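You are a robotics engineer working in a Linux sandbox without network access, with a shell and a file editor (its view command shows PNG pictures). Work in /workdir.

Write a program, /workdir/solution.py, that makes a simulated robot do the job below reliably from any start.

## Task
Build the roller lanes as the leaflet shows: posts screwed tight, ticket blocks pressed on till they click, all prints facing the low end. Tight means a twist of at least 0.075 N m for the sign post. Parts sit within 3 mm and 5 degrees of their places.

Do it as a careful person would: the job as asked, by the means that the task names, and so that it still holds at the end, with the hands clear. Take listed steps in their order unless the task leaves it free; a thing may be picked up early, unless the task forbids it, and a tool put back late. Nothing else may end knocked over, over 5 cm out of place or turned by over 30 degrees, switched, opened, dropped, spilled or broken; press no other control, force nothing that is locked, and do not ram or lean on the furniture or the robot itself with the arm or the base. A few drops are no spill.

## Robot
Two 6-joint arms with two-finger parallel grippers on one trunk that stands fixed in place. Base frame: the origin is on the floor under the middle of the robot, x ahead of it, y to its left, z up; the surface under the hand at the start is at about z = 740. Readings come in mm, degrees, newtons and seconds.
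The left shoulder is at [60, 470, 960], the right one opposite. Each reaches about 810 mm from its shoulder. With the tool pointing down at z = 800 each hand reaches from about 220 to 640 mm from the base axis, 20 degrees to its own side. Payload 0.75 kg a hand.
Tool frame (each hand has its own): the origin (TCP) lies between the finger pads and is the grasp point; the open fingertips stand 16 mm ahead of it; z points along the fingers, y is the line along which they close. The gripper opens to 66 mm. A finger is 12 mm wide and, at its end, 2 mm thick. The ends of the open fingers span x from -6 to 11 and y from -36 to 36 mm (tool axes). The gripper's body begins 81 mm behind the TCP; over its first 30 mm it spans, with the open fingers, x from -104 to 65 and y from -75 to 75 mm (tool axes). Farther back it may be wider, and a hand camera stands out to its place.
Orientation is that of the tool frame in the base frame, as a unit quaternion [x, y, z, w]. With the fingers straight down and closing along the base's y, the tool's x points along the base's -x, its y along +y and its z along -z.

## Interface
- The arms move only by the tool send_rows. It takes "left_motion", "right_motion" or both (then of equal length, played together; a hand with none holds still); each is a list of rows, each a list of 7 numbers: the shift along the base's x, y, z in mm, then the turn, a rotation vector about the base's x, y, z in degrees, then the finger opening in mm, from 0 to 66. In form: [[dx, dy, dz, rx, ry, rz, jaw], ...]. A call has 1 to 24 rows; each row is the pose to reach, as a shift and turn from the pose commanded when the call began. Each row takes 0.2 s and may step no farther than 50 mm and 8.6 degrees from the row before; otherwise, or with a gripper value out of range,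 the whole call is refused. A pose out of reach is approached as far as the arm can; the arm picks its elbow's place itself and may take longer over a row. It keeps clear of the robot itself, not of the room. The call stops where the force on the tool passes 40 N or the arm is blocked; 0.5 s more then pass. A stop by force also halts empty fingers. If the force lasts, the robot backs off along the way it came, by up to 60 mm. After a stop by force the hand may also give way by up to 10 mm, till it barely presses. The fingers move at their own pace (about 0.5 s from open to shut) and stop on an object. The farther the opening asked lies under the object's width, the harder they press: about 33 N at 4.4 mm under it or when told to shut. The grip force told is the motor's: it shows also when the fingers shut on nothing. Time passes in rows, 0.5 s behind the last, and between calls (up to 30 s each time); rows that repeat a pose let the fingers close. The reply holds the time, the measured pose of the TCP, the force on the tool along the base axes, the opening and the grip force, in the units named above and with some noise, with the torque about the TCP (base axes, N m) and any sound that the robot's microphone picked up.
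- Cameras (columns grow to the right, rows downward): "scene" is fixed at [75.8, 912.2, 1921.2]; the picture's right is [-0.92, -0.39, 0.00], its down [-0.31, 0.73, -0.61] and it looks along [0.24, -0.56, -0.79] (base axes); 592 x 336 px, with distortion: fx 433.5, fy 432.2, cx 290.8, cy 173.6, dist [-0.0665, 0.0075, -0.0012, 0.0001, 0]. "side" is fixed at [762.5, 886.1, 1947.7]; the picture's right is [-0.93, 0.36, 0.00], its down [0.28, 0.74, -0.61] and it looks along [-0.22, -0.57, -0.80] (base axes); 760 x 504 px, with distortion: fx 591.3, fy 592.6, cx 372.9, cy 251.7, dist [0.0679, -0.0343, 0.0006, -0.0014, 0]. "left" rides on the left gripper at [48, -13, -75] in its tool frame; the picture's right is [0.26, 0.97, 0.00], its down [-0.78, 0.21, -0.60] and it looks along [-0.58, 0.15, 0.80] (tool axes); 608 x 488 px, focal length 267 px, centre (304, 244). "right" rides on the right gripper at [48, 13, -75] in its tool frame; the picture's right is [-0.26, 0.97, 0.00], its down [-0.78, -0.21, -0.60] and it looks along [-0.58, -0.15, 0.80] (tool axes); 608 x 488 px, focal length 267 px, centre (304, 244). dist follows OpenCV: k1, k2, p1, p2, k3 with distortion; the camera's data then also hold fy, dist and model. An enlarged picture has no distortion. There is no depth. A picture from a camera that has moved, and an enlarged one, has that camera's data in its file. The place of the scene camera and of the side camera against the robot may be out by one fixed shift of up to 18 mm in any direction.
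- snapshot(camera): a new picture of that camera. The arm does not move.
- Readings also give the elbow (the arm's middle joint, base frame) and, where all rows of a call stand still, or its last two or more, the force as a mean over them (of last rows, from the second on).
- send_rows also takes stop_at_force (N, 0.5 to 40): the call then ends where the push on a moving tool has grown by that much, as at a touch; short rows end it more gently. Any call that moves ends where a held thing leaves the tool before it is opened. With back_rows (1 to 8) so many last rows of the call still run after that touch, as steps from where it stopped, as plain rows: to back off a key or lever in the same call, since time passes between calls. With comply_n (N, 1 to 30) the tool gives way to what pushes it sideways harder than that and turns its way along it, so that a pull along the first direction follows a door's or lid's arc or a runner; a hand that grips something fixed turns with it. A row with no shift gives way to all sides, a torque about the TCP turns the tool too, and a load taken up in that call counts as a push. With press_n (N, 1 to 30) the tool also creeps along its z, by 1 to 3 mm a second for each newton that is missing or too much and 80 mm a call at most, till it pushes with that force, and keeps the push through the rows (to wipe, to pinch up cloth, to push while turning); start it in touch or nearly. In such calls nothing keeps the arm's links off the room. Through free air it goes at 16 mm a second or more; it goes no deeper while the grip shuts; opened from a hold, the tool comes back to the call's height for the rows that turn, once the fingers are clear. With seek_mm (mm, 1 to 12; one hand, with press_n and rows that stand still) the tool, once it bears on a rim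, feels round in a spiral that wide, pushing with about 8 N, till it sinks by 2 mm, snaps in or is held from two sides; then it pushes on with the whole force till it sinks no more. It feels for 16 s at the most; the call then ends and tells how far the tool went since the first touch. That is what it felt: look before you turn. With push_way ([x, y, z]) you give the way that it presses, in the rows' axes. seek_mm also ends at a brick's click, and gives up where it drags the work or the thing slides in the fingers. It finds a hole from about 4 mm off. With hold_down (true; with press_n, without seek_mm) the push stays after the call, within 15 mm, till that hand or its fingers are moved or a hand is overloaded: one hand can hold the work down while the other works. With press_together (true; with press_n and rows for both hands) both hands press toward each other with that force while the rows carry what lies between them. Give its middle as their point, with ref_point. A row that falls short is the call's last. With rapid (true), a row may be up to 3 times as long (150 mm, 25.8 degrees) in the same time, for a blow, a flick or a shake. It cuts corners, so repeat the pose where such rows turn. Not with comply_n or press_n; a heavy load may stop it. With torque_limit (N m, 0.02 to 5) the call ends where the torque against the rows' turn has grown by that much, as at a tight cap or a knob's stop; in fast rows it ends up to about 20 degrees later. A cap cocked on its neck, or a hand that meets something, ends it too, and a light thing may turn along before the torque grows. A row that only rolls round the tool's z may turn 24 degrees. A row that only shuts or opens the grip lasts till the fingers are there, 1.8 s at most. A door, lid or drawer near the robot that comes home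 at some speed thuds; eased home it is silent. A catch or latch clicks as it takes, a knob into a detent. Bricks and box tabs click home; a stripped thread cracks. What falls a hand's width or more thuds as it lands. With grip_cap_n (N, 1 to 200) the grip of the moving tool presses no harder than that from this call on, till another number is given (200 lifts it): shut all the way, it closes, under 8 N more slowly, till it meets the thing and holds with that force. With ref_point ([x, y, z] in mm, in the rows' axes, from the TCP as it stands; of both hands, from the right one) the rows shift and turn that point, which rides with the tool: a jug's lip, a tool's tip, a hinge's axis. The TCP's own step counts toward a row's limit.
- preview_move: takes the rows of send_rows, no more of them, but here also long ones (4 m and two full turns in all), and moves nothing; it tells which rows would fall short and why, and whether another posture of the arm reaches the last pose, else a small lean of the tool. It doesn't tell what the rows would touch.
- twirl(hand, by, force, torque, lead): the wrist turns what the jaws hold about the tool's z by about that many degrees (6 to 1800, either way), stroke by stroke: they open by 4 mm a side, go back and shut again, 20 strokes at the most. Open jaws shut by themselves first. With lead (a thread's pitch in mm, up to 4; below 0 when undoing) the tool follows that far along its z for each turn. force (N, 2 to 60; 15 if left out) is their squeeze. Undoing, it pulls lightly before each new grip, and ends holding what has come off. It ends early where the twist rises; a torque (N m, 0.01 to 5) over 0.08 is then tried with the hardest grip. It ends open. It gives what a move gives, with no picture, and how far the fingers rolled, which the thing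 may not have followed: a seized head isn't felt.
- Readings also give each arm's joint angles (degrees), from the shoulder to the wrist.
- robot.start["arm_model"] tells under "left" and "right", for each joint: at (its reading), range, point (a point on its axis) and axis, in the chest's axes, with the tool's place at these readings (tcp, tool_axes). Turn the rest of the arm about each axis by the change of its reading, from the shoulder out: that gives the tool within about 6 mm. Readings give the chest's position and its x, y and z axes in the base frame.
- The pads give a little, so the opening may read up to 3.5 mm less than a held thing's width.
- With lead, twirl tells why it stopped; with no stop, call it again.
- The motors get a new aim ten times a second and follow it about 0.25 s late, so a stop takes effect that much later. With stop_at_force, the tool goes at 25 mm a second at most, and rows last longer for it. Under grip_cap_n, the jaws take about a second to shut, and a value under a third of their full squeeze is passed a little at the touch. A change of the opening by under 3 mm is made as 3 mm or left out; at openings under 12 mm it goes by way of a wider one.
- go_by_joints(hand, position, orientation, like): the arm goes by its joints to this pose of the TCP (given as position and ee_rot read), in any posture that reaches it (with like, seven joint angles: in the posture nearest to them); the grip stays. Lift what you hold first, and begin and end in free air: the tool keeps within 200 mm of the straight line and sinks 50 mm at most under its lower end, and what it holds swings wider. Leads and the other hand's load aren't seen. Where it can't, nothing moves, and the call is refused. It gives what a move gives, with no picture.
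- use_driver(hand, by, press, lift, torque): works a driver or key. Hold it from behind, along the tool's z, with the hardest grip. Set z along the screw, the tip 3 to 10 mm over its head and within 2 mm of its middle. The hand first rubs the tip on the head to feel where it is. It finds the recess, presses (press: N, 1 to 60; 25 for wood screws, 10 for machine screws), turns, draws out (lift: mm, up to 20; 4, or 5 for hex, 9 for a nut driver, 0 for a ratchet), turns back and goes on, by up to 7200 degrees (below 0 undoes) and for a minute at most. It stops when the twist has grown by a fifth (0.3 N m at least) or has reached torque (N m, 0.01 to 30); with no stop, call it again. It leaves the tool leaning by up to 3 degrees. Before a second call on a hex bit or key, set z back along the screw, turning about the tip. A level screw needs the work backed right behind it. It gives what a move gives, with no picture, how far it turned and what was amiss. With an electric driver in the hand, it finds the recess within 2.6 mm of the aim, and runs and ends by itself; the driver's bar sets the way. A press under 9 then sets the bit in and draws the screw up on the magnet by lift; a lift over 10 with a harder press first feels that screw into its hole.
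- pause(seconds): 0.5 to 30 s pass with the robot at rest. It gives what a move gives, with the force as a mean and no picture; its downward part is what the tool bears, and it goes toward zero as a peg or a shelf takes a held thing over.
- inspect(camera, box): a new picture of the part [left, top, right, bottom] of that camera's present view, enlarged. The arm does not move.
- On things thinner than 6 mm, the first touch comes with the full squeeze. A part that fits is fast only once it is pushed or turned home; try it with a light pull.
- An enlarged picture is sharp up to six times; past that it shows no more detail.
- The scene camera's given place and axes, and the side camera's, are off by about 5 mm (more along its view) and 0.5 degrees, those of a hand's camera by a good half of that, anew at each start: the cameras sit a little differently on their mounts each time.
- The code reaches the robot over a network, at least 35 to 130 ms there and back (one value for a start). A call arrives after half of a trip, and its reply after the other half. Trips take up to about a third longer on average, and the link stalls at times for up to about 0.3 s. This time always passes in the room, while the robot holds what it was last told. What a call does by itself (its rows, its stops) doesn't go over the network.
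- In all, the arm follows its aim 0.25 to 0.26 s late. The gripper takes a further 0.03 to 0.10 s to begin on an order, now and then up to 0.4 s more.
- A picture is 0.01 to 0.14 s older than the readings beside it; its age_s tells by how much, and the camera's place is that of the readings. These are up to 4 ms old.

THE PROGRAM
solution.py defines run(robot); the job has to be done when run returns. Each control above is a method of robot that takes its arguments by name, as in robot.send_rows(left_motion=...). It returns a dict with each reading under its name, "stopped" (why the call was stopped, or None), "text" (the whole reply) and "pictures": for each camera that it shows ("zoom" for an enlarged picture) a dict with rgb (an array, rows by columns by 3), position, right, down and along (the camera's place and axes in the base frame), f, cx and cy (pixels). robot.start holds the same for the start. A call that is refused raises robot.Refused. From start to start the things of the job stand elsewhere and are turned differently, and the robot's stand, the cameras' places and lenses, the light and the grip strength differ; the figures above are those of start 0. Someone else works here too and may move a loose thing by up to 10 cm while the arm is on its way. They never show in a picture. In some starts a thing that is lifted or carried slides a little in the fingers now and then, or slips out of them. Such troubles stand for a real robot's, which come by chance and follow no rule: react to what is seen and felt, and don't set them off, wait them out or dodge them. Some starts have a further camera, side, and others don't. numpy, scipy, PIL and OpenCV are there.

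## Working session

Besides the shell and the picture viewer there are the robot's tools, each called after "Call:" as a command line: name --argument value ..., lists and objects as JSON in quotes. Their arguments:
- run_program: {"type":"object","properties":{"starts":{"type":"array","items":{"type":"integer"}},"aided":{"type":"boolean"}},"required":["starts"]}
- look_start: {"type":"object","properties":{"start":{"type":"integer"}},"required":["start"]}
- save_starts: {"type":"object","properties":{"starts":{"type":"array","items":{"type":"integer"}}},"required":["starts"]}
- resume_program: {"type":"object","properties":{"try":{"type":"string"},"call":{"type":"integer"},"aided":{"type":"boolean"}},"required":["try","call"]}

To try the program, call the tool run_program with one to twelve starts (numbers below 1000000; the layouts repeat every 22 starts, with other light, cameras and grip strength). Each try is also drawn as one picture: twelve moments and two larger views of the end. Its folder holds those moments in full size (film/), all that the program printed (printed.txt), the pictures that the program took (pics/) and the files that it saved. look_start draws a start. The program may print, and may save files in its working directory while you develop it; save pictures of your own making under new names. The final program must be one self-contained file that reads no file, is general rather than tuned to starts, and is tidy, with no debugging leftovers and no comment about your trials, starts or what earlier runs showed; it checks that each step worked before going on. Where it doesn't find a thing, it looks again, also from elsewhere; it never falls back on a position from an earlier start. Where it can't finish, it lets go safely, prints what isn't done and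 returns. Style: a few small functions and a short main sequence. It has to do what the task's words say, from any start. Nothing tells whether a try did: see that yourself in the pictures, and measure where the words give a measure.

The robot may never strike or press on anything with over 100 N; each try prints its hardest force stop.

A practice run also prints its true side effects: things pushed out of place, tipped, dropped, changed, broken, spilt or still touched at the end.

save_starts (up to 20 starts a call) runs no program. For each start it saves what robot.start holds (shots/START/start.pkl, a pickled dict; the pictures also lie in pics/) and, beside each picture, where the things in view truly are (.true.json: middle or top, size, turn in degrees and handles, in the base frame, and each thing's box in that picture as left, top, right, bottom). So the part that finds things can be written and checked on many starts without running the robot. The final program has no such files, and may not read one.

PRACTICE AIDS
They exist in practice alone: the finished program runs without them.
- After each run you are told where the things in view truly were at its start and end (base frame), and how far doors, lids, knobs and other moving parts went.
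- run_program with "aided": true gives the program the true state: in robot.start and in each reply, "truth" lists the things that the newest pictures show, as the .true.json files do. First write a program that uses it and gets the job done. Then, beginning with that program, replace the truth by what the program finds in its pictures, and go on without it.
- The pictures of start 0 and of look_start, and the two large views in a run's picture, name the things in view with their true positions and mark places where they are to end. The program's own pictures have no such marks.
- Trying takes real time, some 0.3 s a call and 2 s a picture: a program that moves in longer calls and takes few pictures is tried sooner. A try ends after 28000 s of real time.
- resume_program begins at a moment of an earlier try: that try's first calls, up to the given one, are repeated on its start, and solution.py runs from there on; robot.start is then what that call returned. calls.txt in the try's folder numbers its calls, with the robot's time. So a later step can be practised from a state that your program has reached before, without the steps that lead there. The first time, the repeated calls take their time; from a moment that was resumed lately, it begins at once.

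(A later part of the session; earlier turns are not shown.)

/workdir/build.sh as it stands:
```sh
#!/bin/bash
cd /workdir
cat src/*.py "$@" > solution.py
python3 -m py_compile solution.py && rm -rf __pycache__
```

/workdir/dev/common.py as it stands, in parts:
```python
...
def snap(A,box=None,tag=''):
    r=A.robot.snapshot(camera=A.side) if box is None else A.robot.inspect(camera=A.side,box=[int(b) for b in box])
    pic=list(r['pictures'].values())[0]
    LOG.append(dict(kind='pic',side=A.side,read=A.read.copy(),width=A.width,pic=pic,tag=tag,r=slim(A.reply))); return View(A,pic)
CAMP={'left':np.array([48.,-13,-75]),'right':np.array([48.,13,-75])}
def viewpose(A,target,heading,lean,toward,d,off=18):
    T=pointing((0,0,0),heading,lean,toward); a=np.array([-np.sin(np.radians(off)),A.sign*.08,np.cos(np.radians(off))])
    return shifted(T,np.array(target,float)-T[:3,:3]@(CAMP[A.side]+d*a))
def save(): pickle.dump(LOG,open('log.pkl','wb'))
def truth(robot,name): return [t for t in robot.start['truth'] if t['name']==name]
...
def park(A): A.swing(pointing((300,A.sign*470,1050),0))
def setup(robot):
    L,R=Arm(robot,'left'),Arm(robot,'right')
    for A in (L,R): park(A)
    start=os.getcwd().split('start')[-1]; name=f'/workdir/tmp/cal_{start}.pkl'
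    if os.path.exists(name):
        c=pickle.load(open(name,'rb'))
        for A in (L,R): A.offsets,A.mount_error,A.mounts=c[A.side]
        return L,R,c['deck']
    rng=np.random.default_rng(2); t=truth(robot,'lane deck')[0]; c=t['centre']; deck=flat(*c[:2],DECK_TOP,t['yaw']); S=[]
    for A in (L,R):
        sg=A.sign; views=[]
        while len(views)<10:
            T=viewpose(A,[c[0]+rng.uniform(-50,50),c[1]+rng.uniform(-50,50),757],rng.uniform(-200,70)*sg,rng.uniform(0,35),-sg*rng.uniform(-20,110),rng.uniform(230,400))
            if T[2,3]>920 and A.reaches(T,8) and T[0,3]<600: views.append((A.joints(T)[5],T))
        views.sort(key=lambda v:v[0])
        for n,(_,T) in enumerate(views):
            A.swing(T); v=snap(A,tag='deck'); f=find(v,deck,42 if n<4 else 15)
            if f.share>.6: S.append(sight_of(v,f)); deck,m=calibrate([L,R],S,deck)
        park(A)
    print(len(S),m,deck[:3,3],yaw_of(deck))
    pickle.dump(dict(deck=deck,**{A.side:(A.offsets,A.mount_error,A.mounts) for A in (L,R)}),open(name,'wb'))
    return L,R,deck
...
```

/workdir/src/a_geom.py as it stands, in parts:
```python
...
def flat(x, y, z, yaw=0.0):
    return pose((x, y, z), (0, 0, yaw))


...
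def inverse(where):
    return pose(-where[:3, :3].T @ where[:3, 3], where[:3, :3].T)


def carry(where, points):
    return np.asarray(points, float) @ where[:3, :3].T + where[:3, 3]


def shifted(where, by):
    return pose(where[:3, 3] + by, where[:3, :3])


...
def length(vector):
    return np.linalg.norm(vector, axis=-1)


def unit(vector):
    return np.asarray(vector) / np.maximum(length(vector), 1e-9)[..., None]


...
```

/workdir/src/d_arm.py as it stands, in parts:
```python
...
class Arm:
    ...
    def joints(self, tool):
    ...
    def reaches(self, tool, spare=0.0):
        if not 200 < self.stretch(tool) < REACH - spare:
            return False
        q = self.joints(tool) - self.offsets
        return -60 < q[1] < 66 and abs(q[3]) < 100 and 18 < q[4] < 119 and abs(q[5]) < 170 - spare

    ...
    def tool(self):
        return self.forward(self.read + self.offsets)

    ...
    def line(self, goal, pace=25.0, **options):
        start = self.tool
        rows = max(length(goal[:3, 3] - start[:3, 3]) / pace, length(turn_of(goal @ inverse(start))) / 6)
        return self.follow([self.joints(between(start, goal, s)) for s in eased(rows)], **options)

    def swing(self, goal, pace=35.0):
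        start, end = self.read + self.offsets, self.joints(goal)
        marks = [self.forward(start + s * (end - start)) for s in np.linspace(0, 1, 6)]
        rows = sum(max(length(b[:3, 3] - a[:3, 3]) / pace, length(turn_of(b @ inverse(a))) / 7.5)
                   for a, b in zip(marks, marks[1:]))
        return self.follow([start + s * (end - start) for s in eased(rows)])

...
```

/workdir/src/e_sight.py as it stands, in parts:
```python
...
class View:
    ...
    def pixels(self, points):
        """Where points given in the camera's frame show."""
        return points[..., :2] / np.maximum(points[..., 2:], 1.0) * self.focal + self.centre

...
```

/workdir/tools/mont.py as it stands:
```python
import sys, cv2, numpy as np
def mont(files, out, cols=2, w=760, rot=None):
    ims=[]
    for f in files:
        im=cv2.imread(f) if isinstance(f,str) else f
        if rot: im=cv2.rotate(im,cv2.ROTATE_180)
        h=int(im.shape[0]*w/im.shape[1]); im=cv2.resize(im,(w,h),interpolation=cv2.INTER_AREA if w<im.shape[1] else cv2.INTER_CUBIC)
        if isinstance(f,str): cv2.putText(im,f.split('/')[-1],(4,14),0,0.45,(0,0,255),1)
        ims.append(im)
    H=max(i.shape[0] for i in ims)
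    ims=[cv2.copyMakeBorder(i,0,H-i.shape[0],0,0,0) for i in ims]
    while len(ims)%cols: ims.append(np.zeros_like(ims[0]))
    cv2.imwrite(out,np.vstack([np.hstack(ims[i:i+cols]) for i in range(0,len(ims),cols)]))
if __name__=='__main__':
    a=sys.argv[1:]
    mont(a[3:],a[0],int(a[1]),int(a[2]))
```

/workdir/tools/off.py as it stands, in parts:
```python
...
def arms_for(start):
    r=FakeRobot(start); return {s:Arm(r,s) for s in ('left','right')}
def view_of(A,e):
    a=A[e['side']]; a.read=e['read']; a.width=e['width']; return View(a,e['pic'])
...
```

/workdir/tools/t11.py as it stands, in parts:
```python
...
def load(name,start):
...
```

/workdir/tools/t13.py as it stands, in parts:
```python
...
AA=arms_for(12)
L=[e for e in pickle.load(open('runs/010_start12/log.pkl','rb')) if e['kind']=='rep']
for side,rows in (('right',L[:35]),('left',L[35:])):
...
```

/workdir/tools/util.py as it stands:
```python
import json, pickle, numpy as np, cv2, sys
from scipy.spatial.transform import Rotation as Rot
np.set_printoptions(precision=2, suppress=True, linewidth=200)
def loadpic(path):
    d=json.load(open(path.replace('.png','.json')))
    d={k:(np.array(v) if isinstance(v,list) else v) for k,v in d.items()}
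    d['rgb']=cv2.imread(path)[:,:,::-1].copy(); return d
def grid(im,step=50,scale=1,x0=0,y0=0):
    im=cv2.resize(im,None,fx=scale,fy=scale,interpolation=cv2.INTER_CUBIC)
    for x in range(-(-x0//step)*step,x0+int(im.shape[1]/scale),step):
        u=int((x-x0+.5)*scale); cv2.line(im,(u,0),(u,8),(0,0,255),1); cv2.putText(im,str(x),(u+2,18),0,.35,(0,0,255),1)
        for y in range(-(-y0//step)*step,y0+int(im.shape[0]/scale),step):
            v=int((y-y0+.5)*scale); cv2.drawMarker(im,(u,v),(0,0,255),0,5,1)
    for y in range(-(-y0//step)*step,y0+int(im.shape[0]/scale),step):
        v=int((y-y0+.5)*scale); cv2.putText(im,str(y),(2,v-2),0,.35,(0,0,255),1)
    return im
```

```bash
cd /workdir && cat tools/t6.py | head -50; python3 - <<'E'
import json,numpy as np
for i in range(20):
    T={}
    for c in ('side','scene','left','right'):
        try:
            for t in json.load(open(f'shots/{i}/pics/000_{c}.true.json'))['things']: T[(t['name'],*t['centre'])]=t
        except FileNotFoundError: pass
    g=lambda n:[(int(t['centre'][0]),int(t['centre'][1]),int(t['yaw'])) for t in T.values() if t['name']==n]
    print(i,'deck',g('lane deck'),'rail',g('side rail')[:1],'post',g('sign post'),'head',g('header sign'),[ (t['name'],t['centre'],t['size'],t['yaw'],t['tilt']) for t in T.values() if 'block' in t['name']])
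E
```

```text
import sys; sys.path.insert(0,'/workdir/tools')
from util import *; from vis0 import *; from mont import mont
def project(pic,P):
    C=app(inv(campose(pic)),P); x=C[...,0]/C[...,2]; y=C[...,1]/C[...,2]
    k=pic.get('dist',np.zeros(5)); r=np.minimum(x*x+y*y,2); s=1+k[0]*r+k[1]*r*r
    return np.stack([pic['f']*(x*s+2*k[2]*x*y+k[3]*(r+2*x*x))+pic['cx'],pic.get('fy',pic['f'])*(y*s+k[2]*(r+2*y*y)+2*k[3]*x*y)+pic['cy']],-1)
ims=[]
sc=2.8
X,Y=np.meshgrid(np.arange(950,130,-sc),np.arange(700,-720,-sc),indexing='ij')
for s in range(20):
    st=pickle.load(open(f'shots/{s}/start.pkl','rb')); pic=st['pictures']['side']
    u=project(pic,np.stack([X,Y,0*X+745],-1)).astype(np.float32)
    im=cv2.remap(pic['rgb'][:,:,::-1],u[...,0],u[...,1],cv2.INTER_LINEAR)
    px=lambda x,y:(int((700-y)/sc),int((950-x)/sc))
    for sg in (1,-1):
        cv2.circle(im,px(60,470*sg),int(595/sc),(0,255,0),1); cv2.circle(im,px(60,470*sg),int(730/sc),(0,255,255),1)
    for x in (200,300,400): cv2.line(im,px(x,700),px(x,650),(0,0,255),1); cv2.line(im,px(x,20),px(x,-20),(0,0,255),1)
    cv2.putText(im,str(s),(5,25),0,.8,(0,0,255),2); ims.append(im)
mont(ims,'tmp/m.png',4,ims[0].shape[1])
0 deck [(496, 57, 3)] rail [(378, -150, -82)] post [(439, -304, -82)] head [(720, -166, 127)] []
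1 deck [(421, -153, 91)] rail [(501, -361, -110)] post [(485, -525, -110)] head [(655, -511, -92)] []
2 deck [(530, -9, -89)] rail [(502, -182, -89)] post [(545, -341, -89)] head [(405, -501, -23)] []
3 deck [(527, 7, -95)] rail [(429, -197, -88)] post [(474, -356, -88)] head [(662, -200, -6)] []
4 deck [(403, 80, -88)] rail [(430, -131, -82)] post [(491, -285, -82)] head [(695, -75, 17)] []
5 deck [(503, 1, 89)] rail [(578, -180, -106)] post [(571, -345, -106)] head [(538, -495, -173)] []
6 deck [(460, -11, -85)] rail [(473, -235, -83)] post [(533, -389, -83)] head [(707, -177, 123)] []
7 deck [(421, -57, -89)] rail [(380, -264, -97)] post [(401, -428, -97)] head [(602, -309, 126)] []
8 deck [(490, -27, -88)] rail [(449, -223, -84)] post [(504, -378, -84)] head [(710, -265, -22)] []
9 deck [(438, 48, -90)] rail [(444, -136, -90)] post [(486, -296, -90)] head [(692, -92, 143)] []
10 deck [(531, 40, -86)] rail [(440, -175, -85)] post [(493, -331, -85)] head [(655, -404, 90)] []
11 deck [(520, 101, -1)] rail [(522, -103, -103)] post [(524, -268, -103)] head [(326, -271, -93)] []
12 deck [(579, 37, -81)] rail [(539, -160, -93)] post [(570, -322, -93)] head [(759, -295, 88)] []
13 deck [(423, -63, -98)] rail [(430, -260, -94)] post [(460, -422, -94)] head [(680, -157, -121)] []
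14 deck [(466, 0, -96)] rail [(392, -221, -63)] post [(501, -346, -63)] head [(685, -115, -110)] []
15 deck [(512, -65, -91)] rail [(411, -252, -93)] post [(444, -413, -93)] head [(606, -402, 115)] []
16 deck [(530, -18, -83)] rail [(437, -190, -92)] post [(472, -352, -92)] head [(717, -335, 145)] []
17 deck [(448, 117, -93)] rail [(473, -128, -101)] post [(482, -292, -101)] head [(757, -298, -71)] []
18 deck [(515, 10, 102)] rail [(474, -183, -89)] post [(518, -342, -89)] head [(723, -318, 33)] []
19 deck [(489, -122, -86)] rail [(484, -292, -88)] post [(530, -450, -88)] head [(569, -617, 157)] []
```

```bash
cd /workdir && python3 tools/t6.py
```

```text
(no output)
```

View /workdir/tmp/m.png

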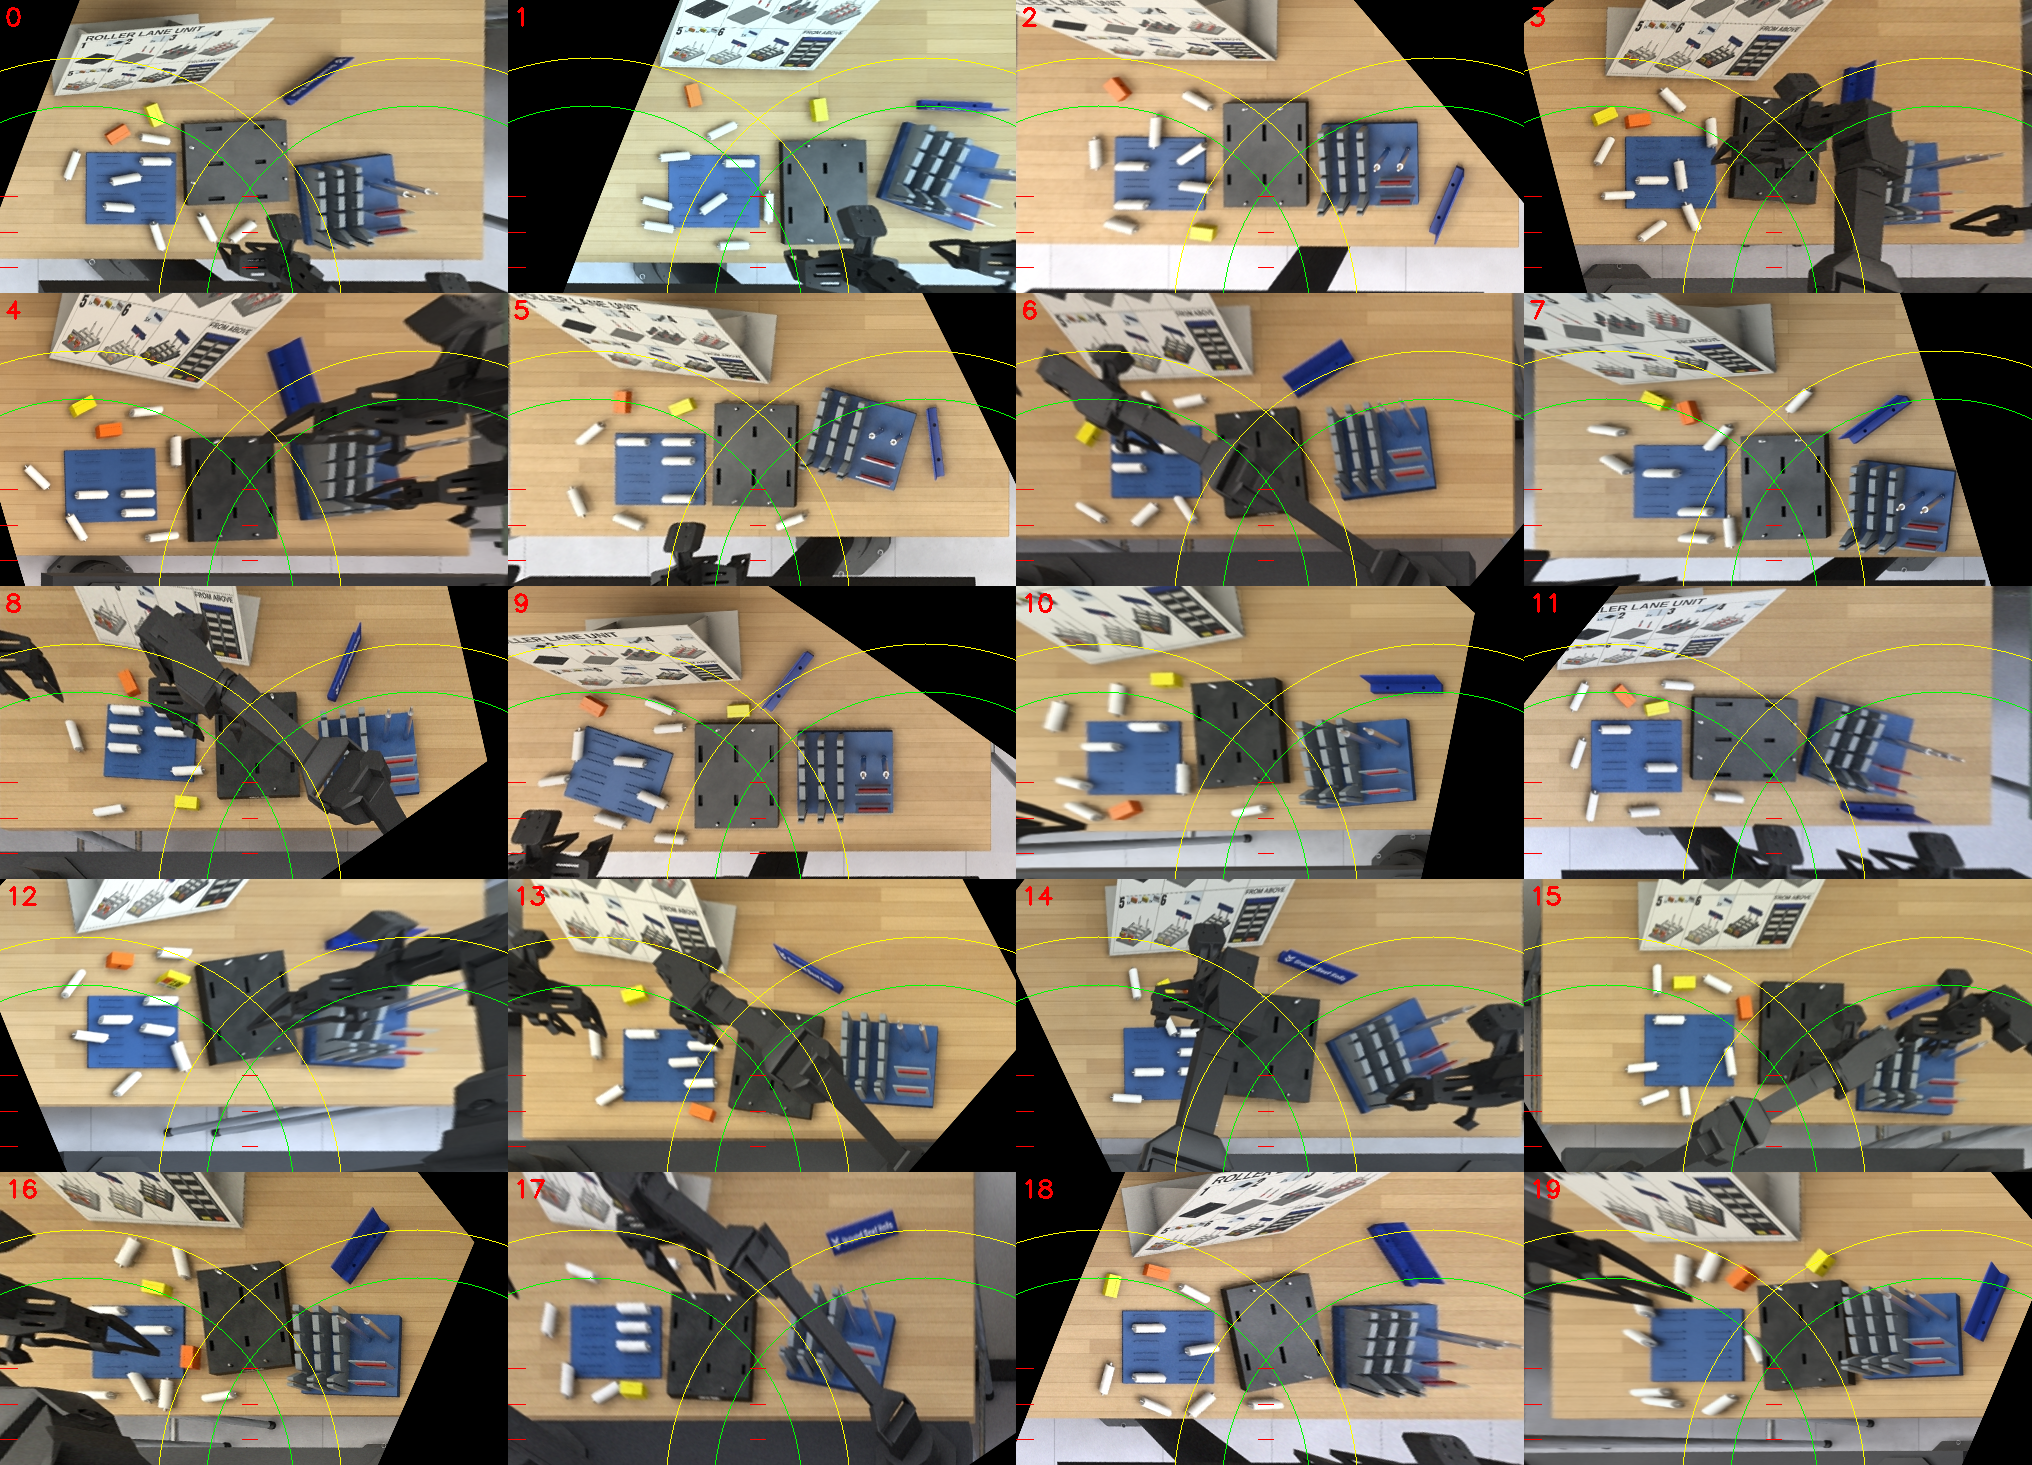

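```bash
cd /workdir && cat > dev/e5.py <<'E'
def closeups(A,target,n,d,rng,tag,box=(152,0,456,244),zmin=900,lean=(10,45)):
    views=[]
    for k in range(4000):
        T=viewpose(A,target,rng.uniform(-180,180),rng.uniform(*lean),rng.uniform(-180,180),rng.uniform(*d),off=15)
        if T[2,3]>zmin and A.reaches(T,8) and T[0,3]<620 and T[0,3]>260: views.append(T)
    pick=[views[0]]; eye=lambda T:unit(carry(T,CAMP[A.side])-target)
    while len(pick)<n: pick.append(max(views,key=lambda T:min(length(eye(T)-eye(P)) for P in pick)))
    pick.sort(key=lambda T:A.joints(T)[5])
    for T in pick:
        if T[2,3]<960 or A.tool[2,3]<960: A.line(shifted(A.tool,[0,0,max(0,960-A.tool[2,3])])); A.swing(shifted(T,[0,0,max(0,960-T[2,3])]))
        A.swing(T); snap(A,box,tag)
    A.line(shifted(A.tool,[0,0,max(0,960-A.tool[2,3])]))
def run(robot):
    L,R,deck=setup(robot); rng=np.random.default_rng(1)
    rails=sorted(truth(robot,'side rail'),key=lambda t:-t['centre'][1])
    c=np.array(rails[0]['centre'])
    closeups(R,c+[0,0,10],5,(200,260),rng,'rail',zmin=880)
    closeups(R,np.array(truth(robot,'sign post')[0]['centre'])+[-40,-20,0],5,(230,300),rng,'post',zmin=930)
    closeups(R,np.array(truth(robot,'header sign')[0]['centre']),4,(220,300),rng,'header')
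    park(R)
    closeups(L,np.array([680,160,750.]),4,(200,300),rng,'block',box=(202,20,406,184))
    closeups(L,np.array(truth(robot,'roller')[0]['centre']),3,(170,220),rng,'roller',zmin=860)
    closeups(L,carry(deck,(0,60,0)),4,(140,200),rng,'slot',zmin=830)
    park(L)
    save()
E
./build.sh dev/common.py dev/e5.py
```

```text
(no output)
```

Call:
run_program --starts '[1]' --aided true

```text
start 1: the program ran to its end; ended at 269 s after 161 calls; force stops 0; side effects: none; picture: runs/012_start1/film.png
truly, at the start (base frame, mm): lane deck middle [421.0, -153.0, 756.0], turned 91.0 degrees; side rail middle [501.0, -361.0, 778.0], turned -110.0 degrees; side rail middle [484.0, -408.0, 778.0], turned -110.0 degrees; side rail middle [467.0, -455.0, 778.0], turned -110.0 degrees; roller middle [273.0, 90.0, 751.0], turned -88.0 degrees; roller middle [587.0, 121.0, 751.0], turned -64.0 degrees; roller middle [515.0, 252.0, 757.0], turned 95.0 degrees; roller middle [378.0, -6.0, 751.0], turned -2.0 degrees; roller middle [324.0, 295.0, 754.0], turned 82.0 degrees; roller middle [388.0, 148.0, 757.0], turned -54.0 degrees; roller middle [388.0, 299.0, 754.0], turned 76.0 degrees; roller middle [498.0, 78.0, 757.0], turned -90.0 degrees; front stop middle [359.0, -506.0, 774.0], turned -110.0 degrees; front stop middle [406.0, -523.0, 774.0], turned -110.0 degrees; header sign middle [655.0, -511.0, 765.0], turned -92.0 degrees; sign post middle [485.0, -525.0, 815.0], turned -110.0 degrees
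truly, at the end (base frame, mm): lane deck middle [421.0, -153.0, 756.0], turned 91.0 degrees; side rail middle [501.0, -361.0, 778.0], turned -110.0 degrees; side rail middle [484.0, -408.0, 778.0], turned -110.0 degrees; side rail middle [467.0, -455.0, 778.0], turned -110.0 degrees; roller middle [273.0, 90.0, 751.0], turned -88.0 degrees; roller middle [587.0, 121.0, 751.0], turned -64.0 degrees; roller middle [515.0, 252.0, 757.0], turned 95.0 degrees; roller middle [378.0, -6.0, 751.0], turned -2.0 degrees; roller middle [324.0, 295.0, 754.0], turned 82.0 degrees; roller middle [388.0, 148.0, 757.0], turned -54.0 degrees; roller middle [388.0, 299.0, 754.0], turned 76.0 degrees; roller middle [498.0, 78.0, 757.0], turned -90.0 degrees; front stop middle [359.0, -506.0, 774.0], turned -110.0 degrees; front stop middle [406.0, -523.0, 774.0], turned -110.0 degrees; header sign middle [655.0, -511.0, 765.0], turned -92.0 degrees; sign post middle [485.0, -525.0, 815.0], turned -110.0 degrees
20 [2.81 2.51 2.12 1.66 2.35 2.28 1.86 1.85 2.52 3.03 2.37 1.66 1.34 0.77 1.63 1.52 1.21 0.77 1.37 1.13] [ 424.12 -150.84  758.  ] 91.44813215681006
```

```bash
cd /workdir && cat runs/012_start1/printed.txt; python3 tools/mont.py tmp/m.png 5 400 $(ls runs/012_start1/pics/*zoom.png)
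```

```text
20 [2.81 2.51 2.12 1.66 2.35 2.28 1.86 1.85 2.52 3.03 2.37 1.66 1.34 0.77 1.63 1.52 1.21 0.77 1.37 1.13] [ 424.12 -150.84  758.  ] 91.44813215681006
```

View /workdir/tmp/m.png

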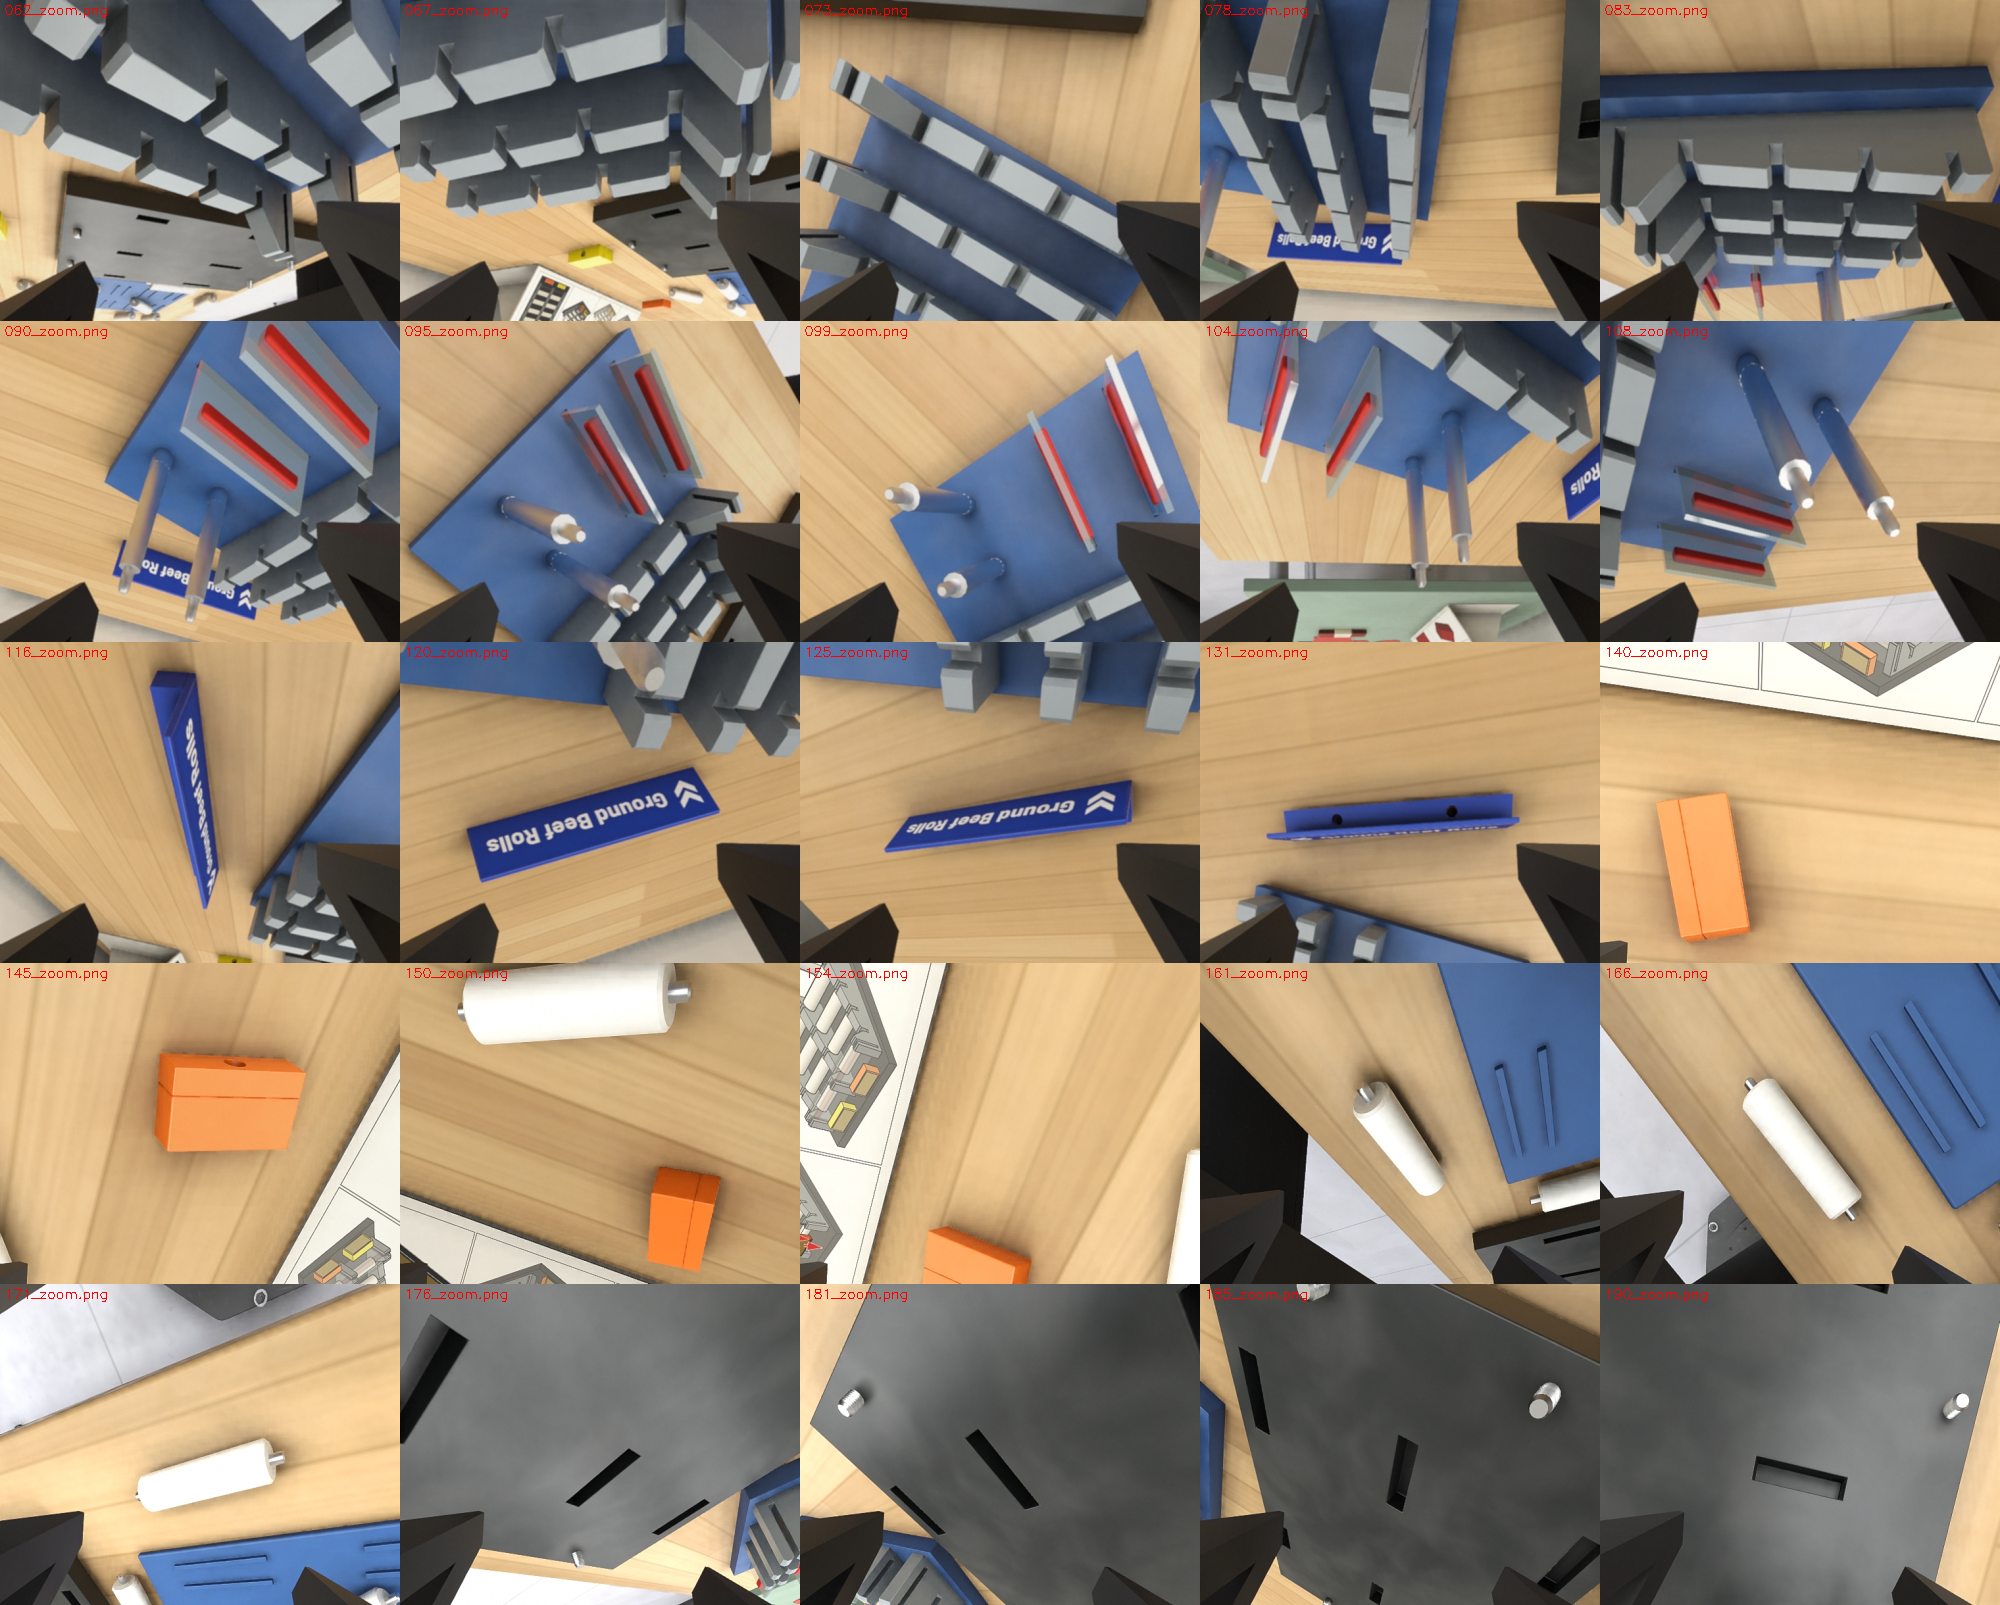

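```bash
cd /workdir && cat >> tools/off.py <<'E'
def load_run(run):
    run=glob.glob(f'/workdir/runs/{run:03d}_*')[0] if isinstance(run,int) else run
    start=int(run.split('start')[-1]); A=arms_for(start); c=pickle.load(open(f'/workdir/tmp/cal_{start}.pkl','rb'))
    for s,a in A.items(): a.offsets,a.mount_error,a.mounts=c[s]
    L=pickle.load(open(run+'/log.pkl','rb')); V={}
    for e in L:
        if e['kind']=='pic': v=view_of(A,e); v.entry=e; V.setdefault(e['tag'],[]).append(v)
    return A,V,c['deck'],L
def rectify(view,where,axis,value,us,vs,k=6,gamma=.7,step=10):
    ax=[i for i in range(3) if i!=axis]; U,W=np.meshgrid(np.arange(us[0],us[1],1/k),np.arange(vs[1],vs[0],-1/k)); P=np.full(U.shape+(3,),float(value)); P[...,ax[0]]=U; P[...,ax[1]]=W
    im=cv2.remap((255*(view.rgb[:,:,::-1]/255.)**gamma).astype(np.uint8),view.pixels(carry(inverse(view.camera)@where,P)).astype(np.float32),None,cv2.INTER_CUBIC)
    for u in range(-400,400,step):
        for w in range(-400,400,step):
            p=(int((u-us[0])*k),int((vs[1]-w)*k)); cv2.drawMarker(im,p,(0,0,255),0,4,1)
        cv2.putText(im,str(u),(int((u-us[0])*k)-8,10),0,.35,(0,255,255),1); cv2.putText(im,str(u),(0,int((vs[1]-u)*k)+4),0,.35,(0,255,255),1)
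    return im
E
cat > tools/t14.py <<'E'
from off import *
A,V,deck,L=load_run(12)
rail=flat(502.5,-357,758,-109.6)
a=rectify(V['rail'][4],rail,0,-8,(-120,120),(-25,65),7)
b=rectify(V['rail'][1],rail,0,8,(-120,120),(-25,65),7)
c=np.hstack([rectify(v,rail,2,0,(-40,280),(-130,130),2.625,step=20) for v in (V['post'][1],V['rail'][4])])
cv2.imwrite('tmp/m.png',np.vstack([a,b,c[:,:a.shape[1]]]))
E
python3 tools/t14.py
```

```text
(no output)
```

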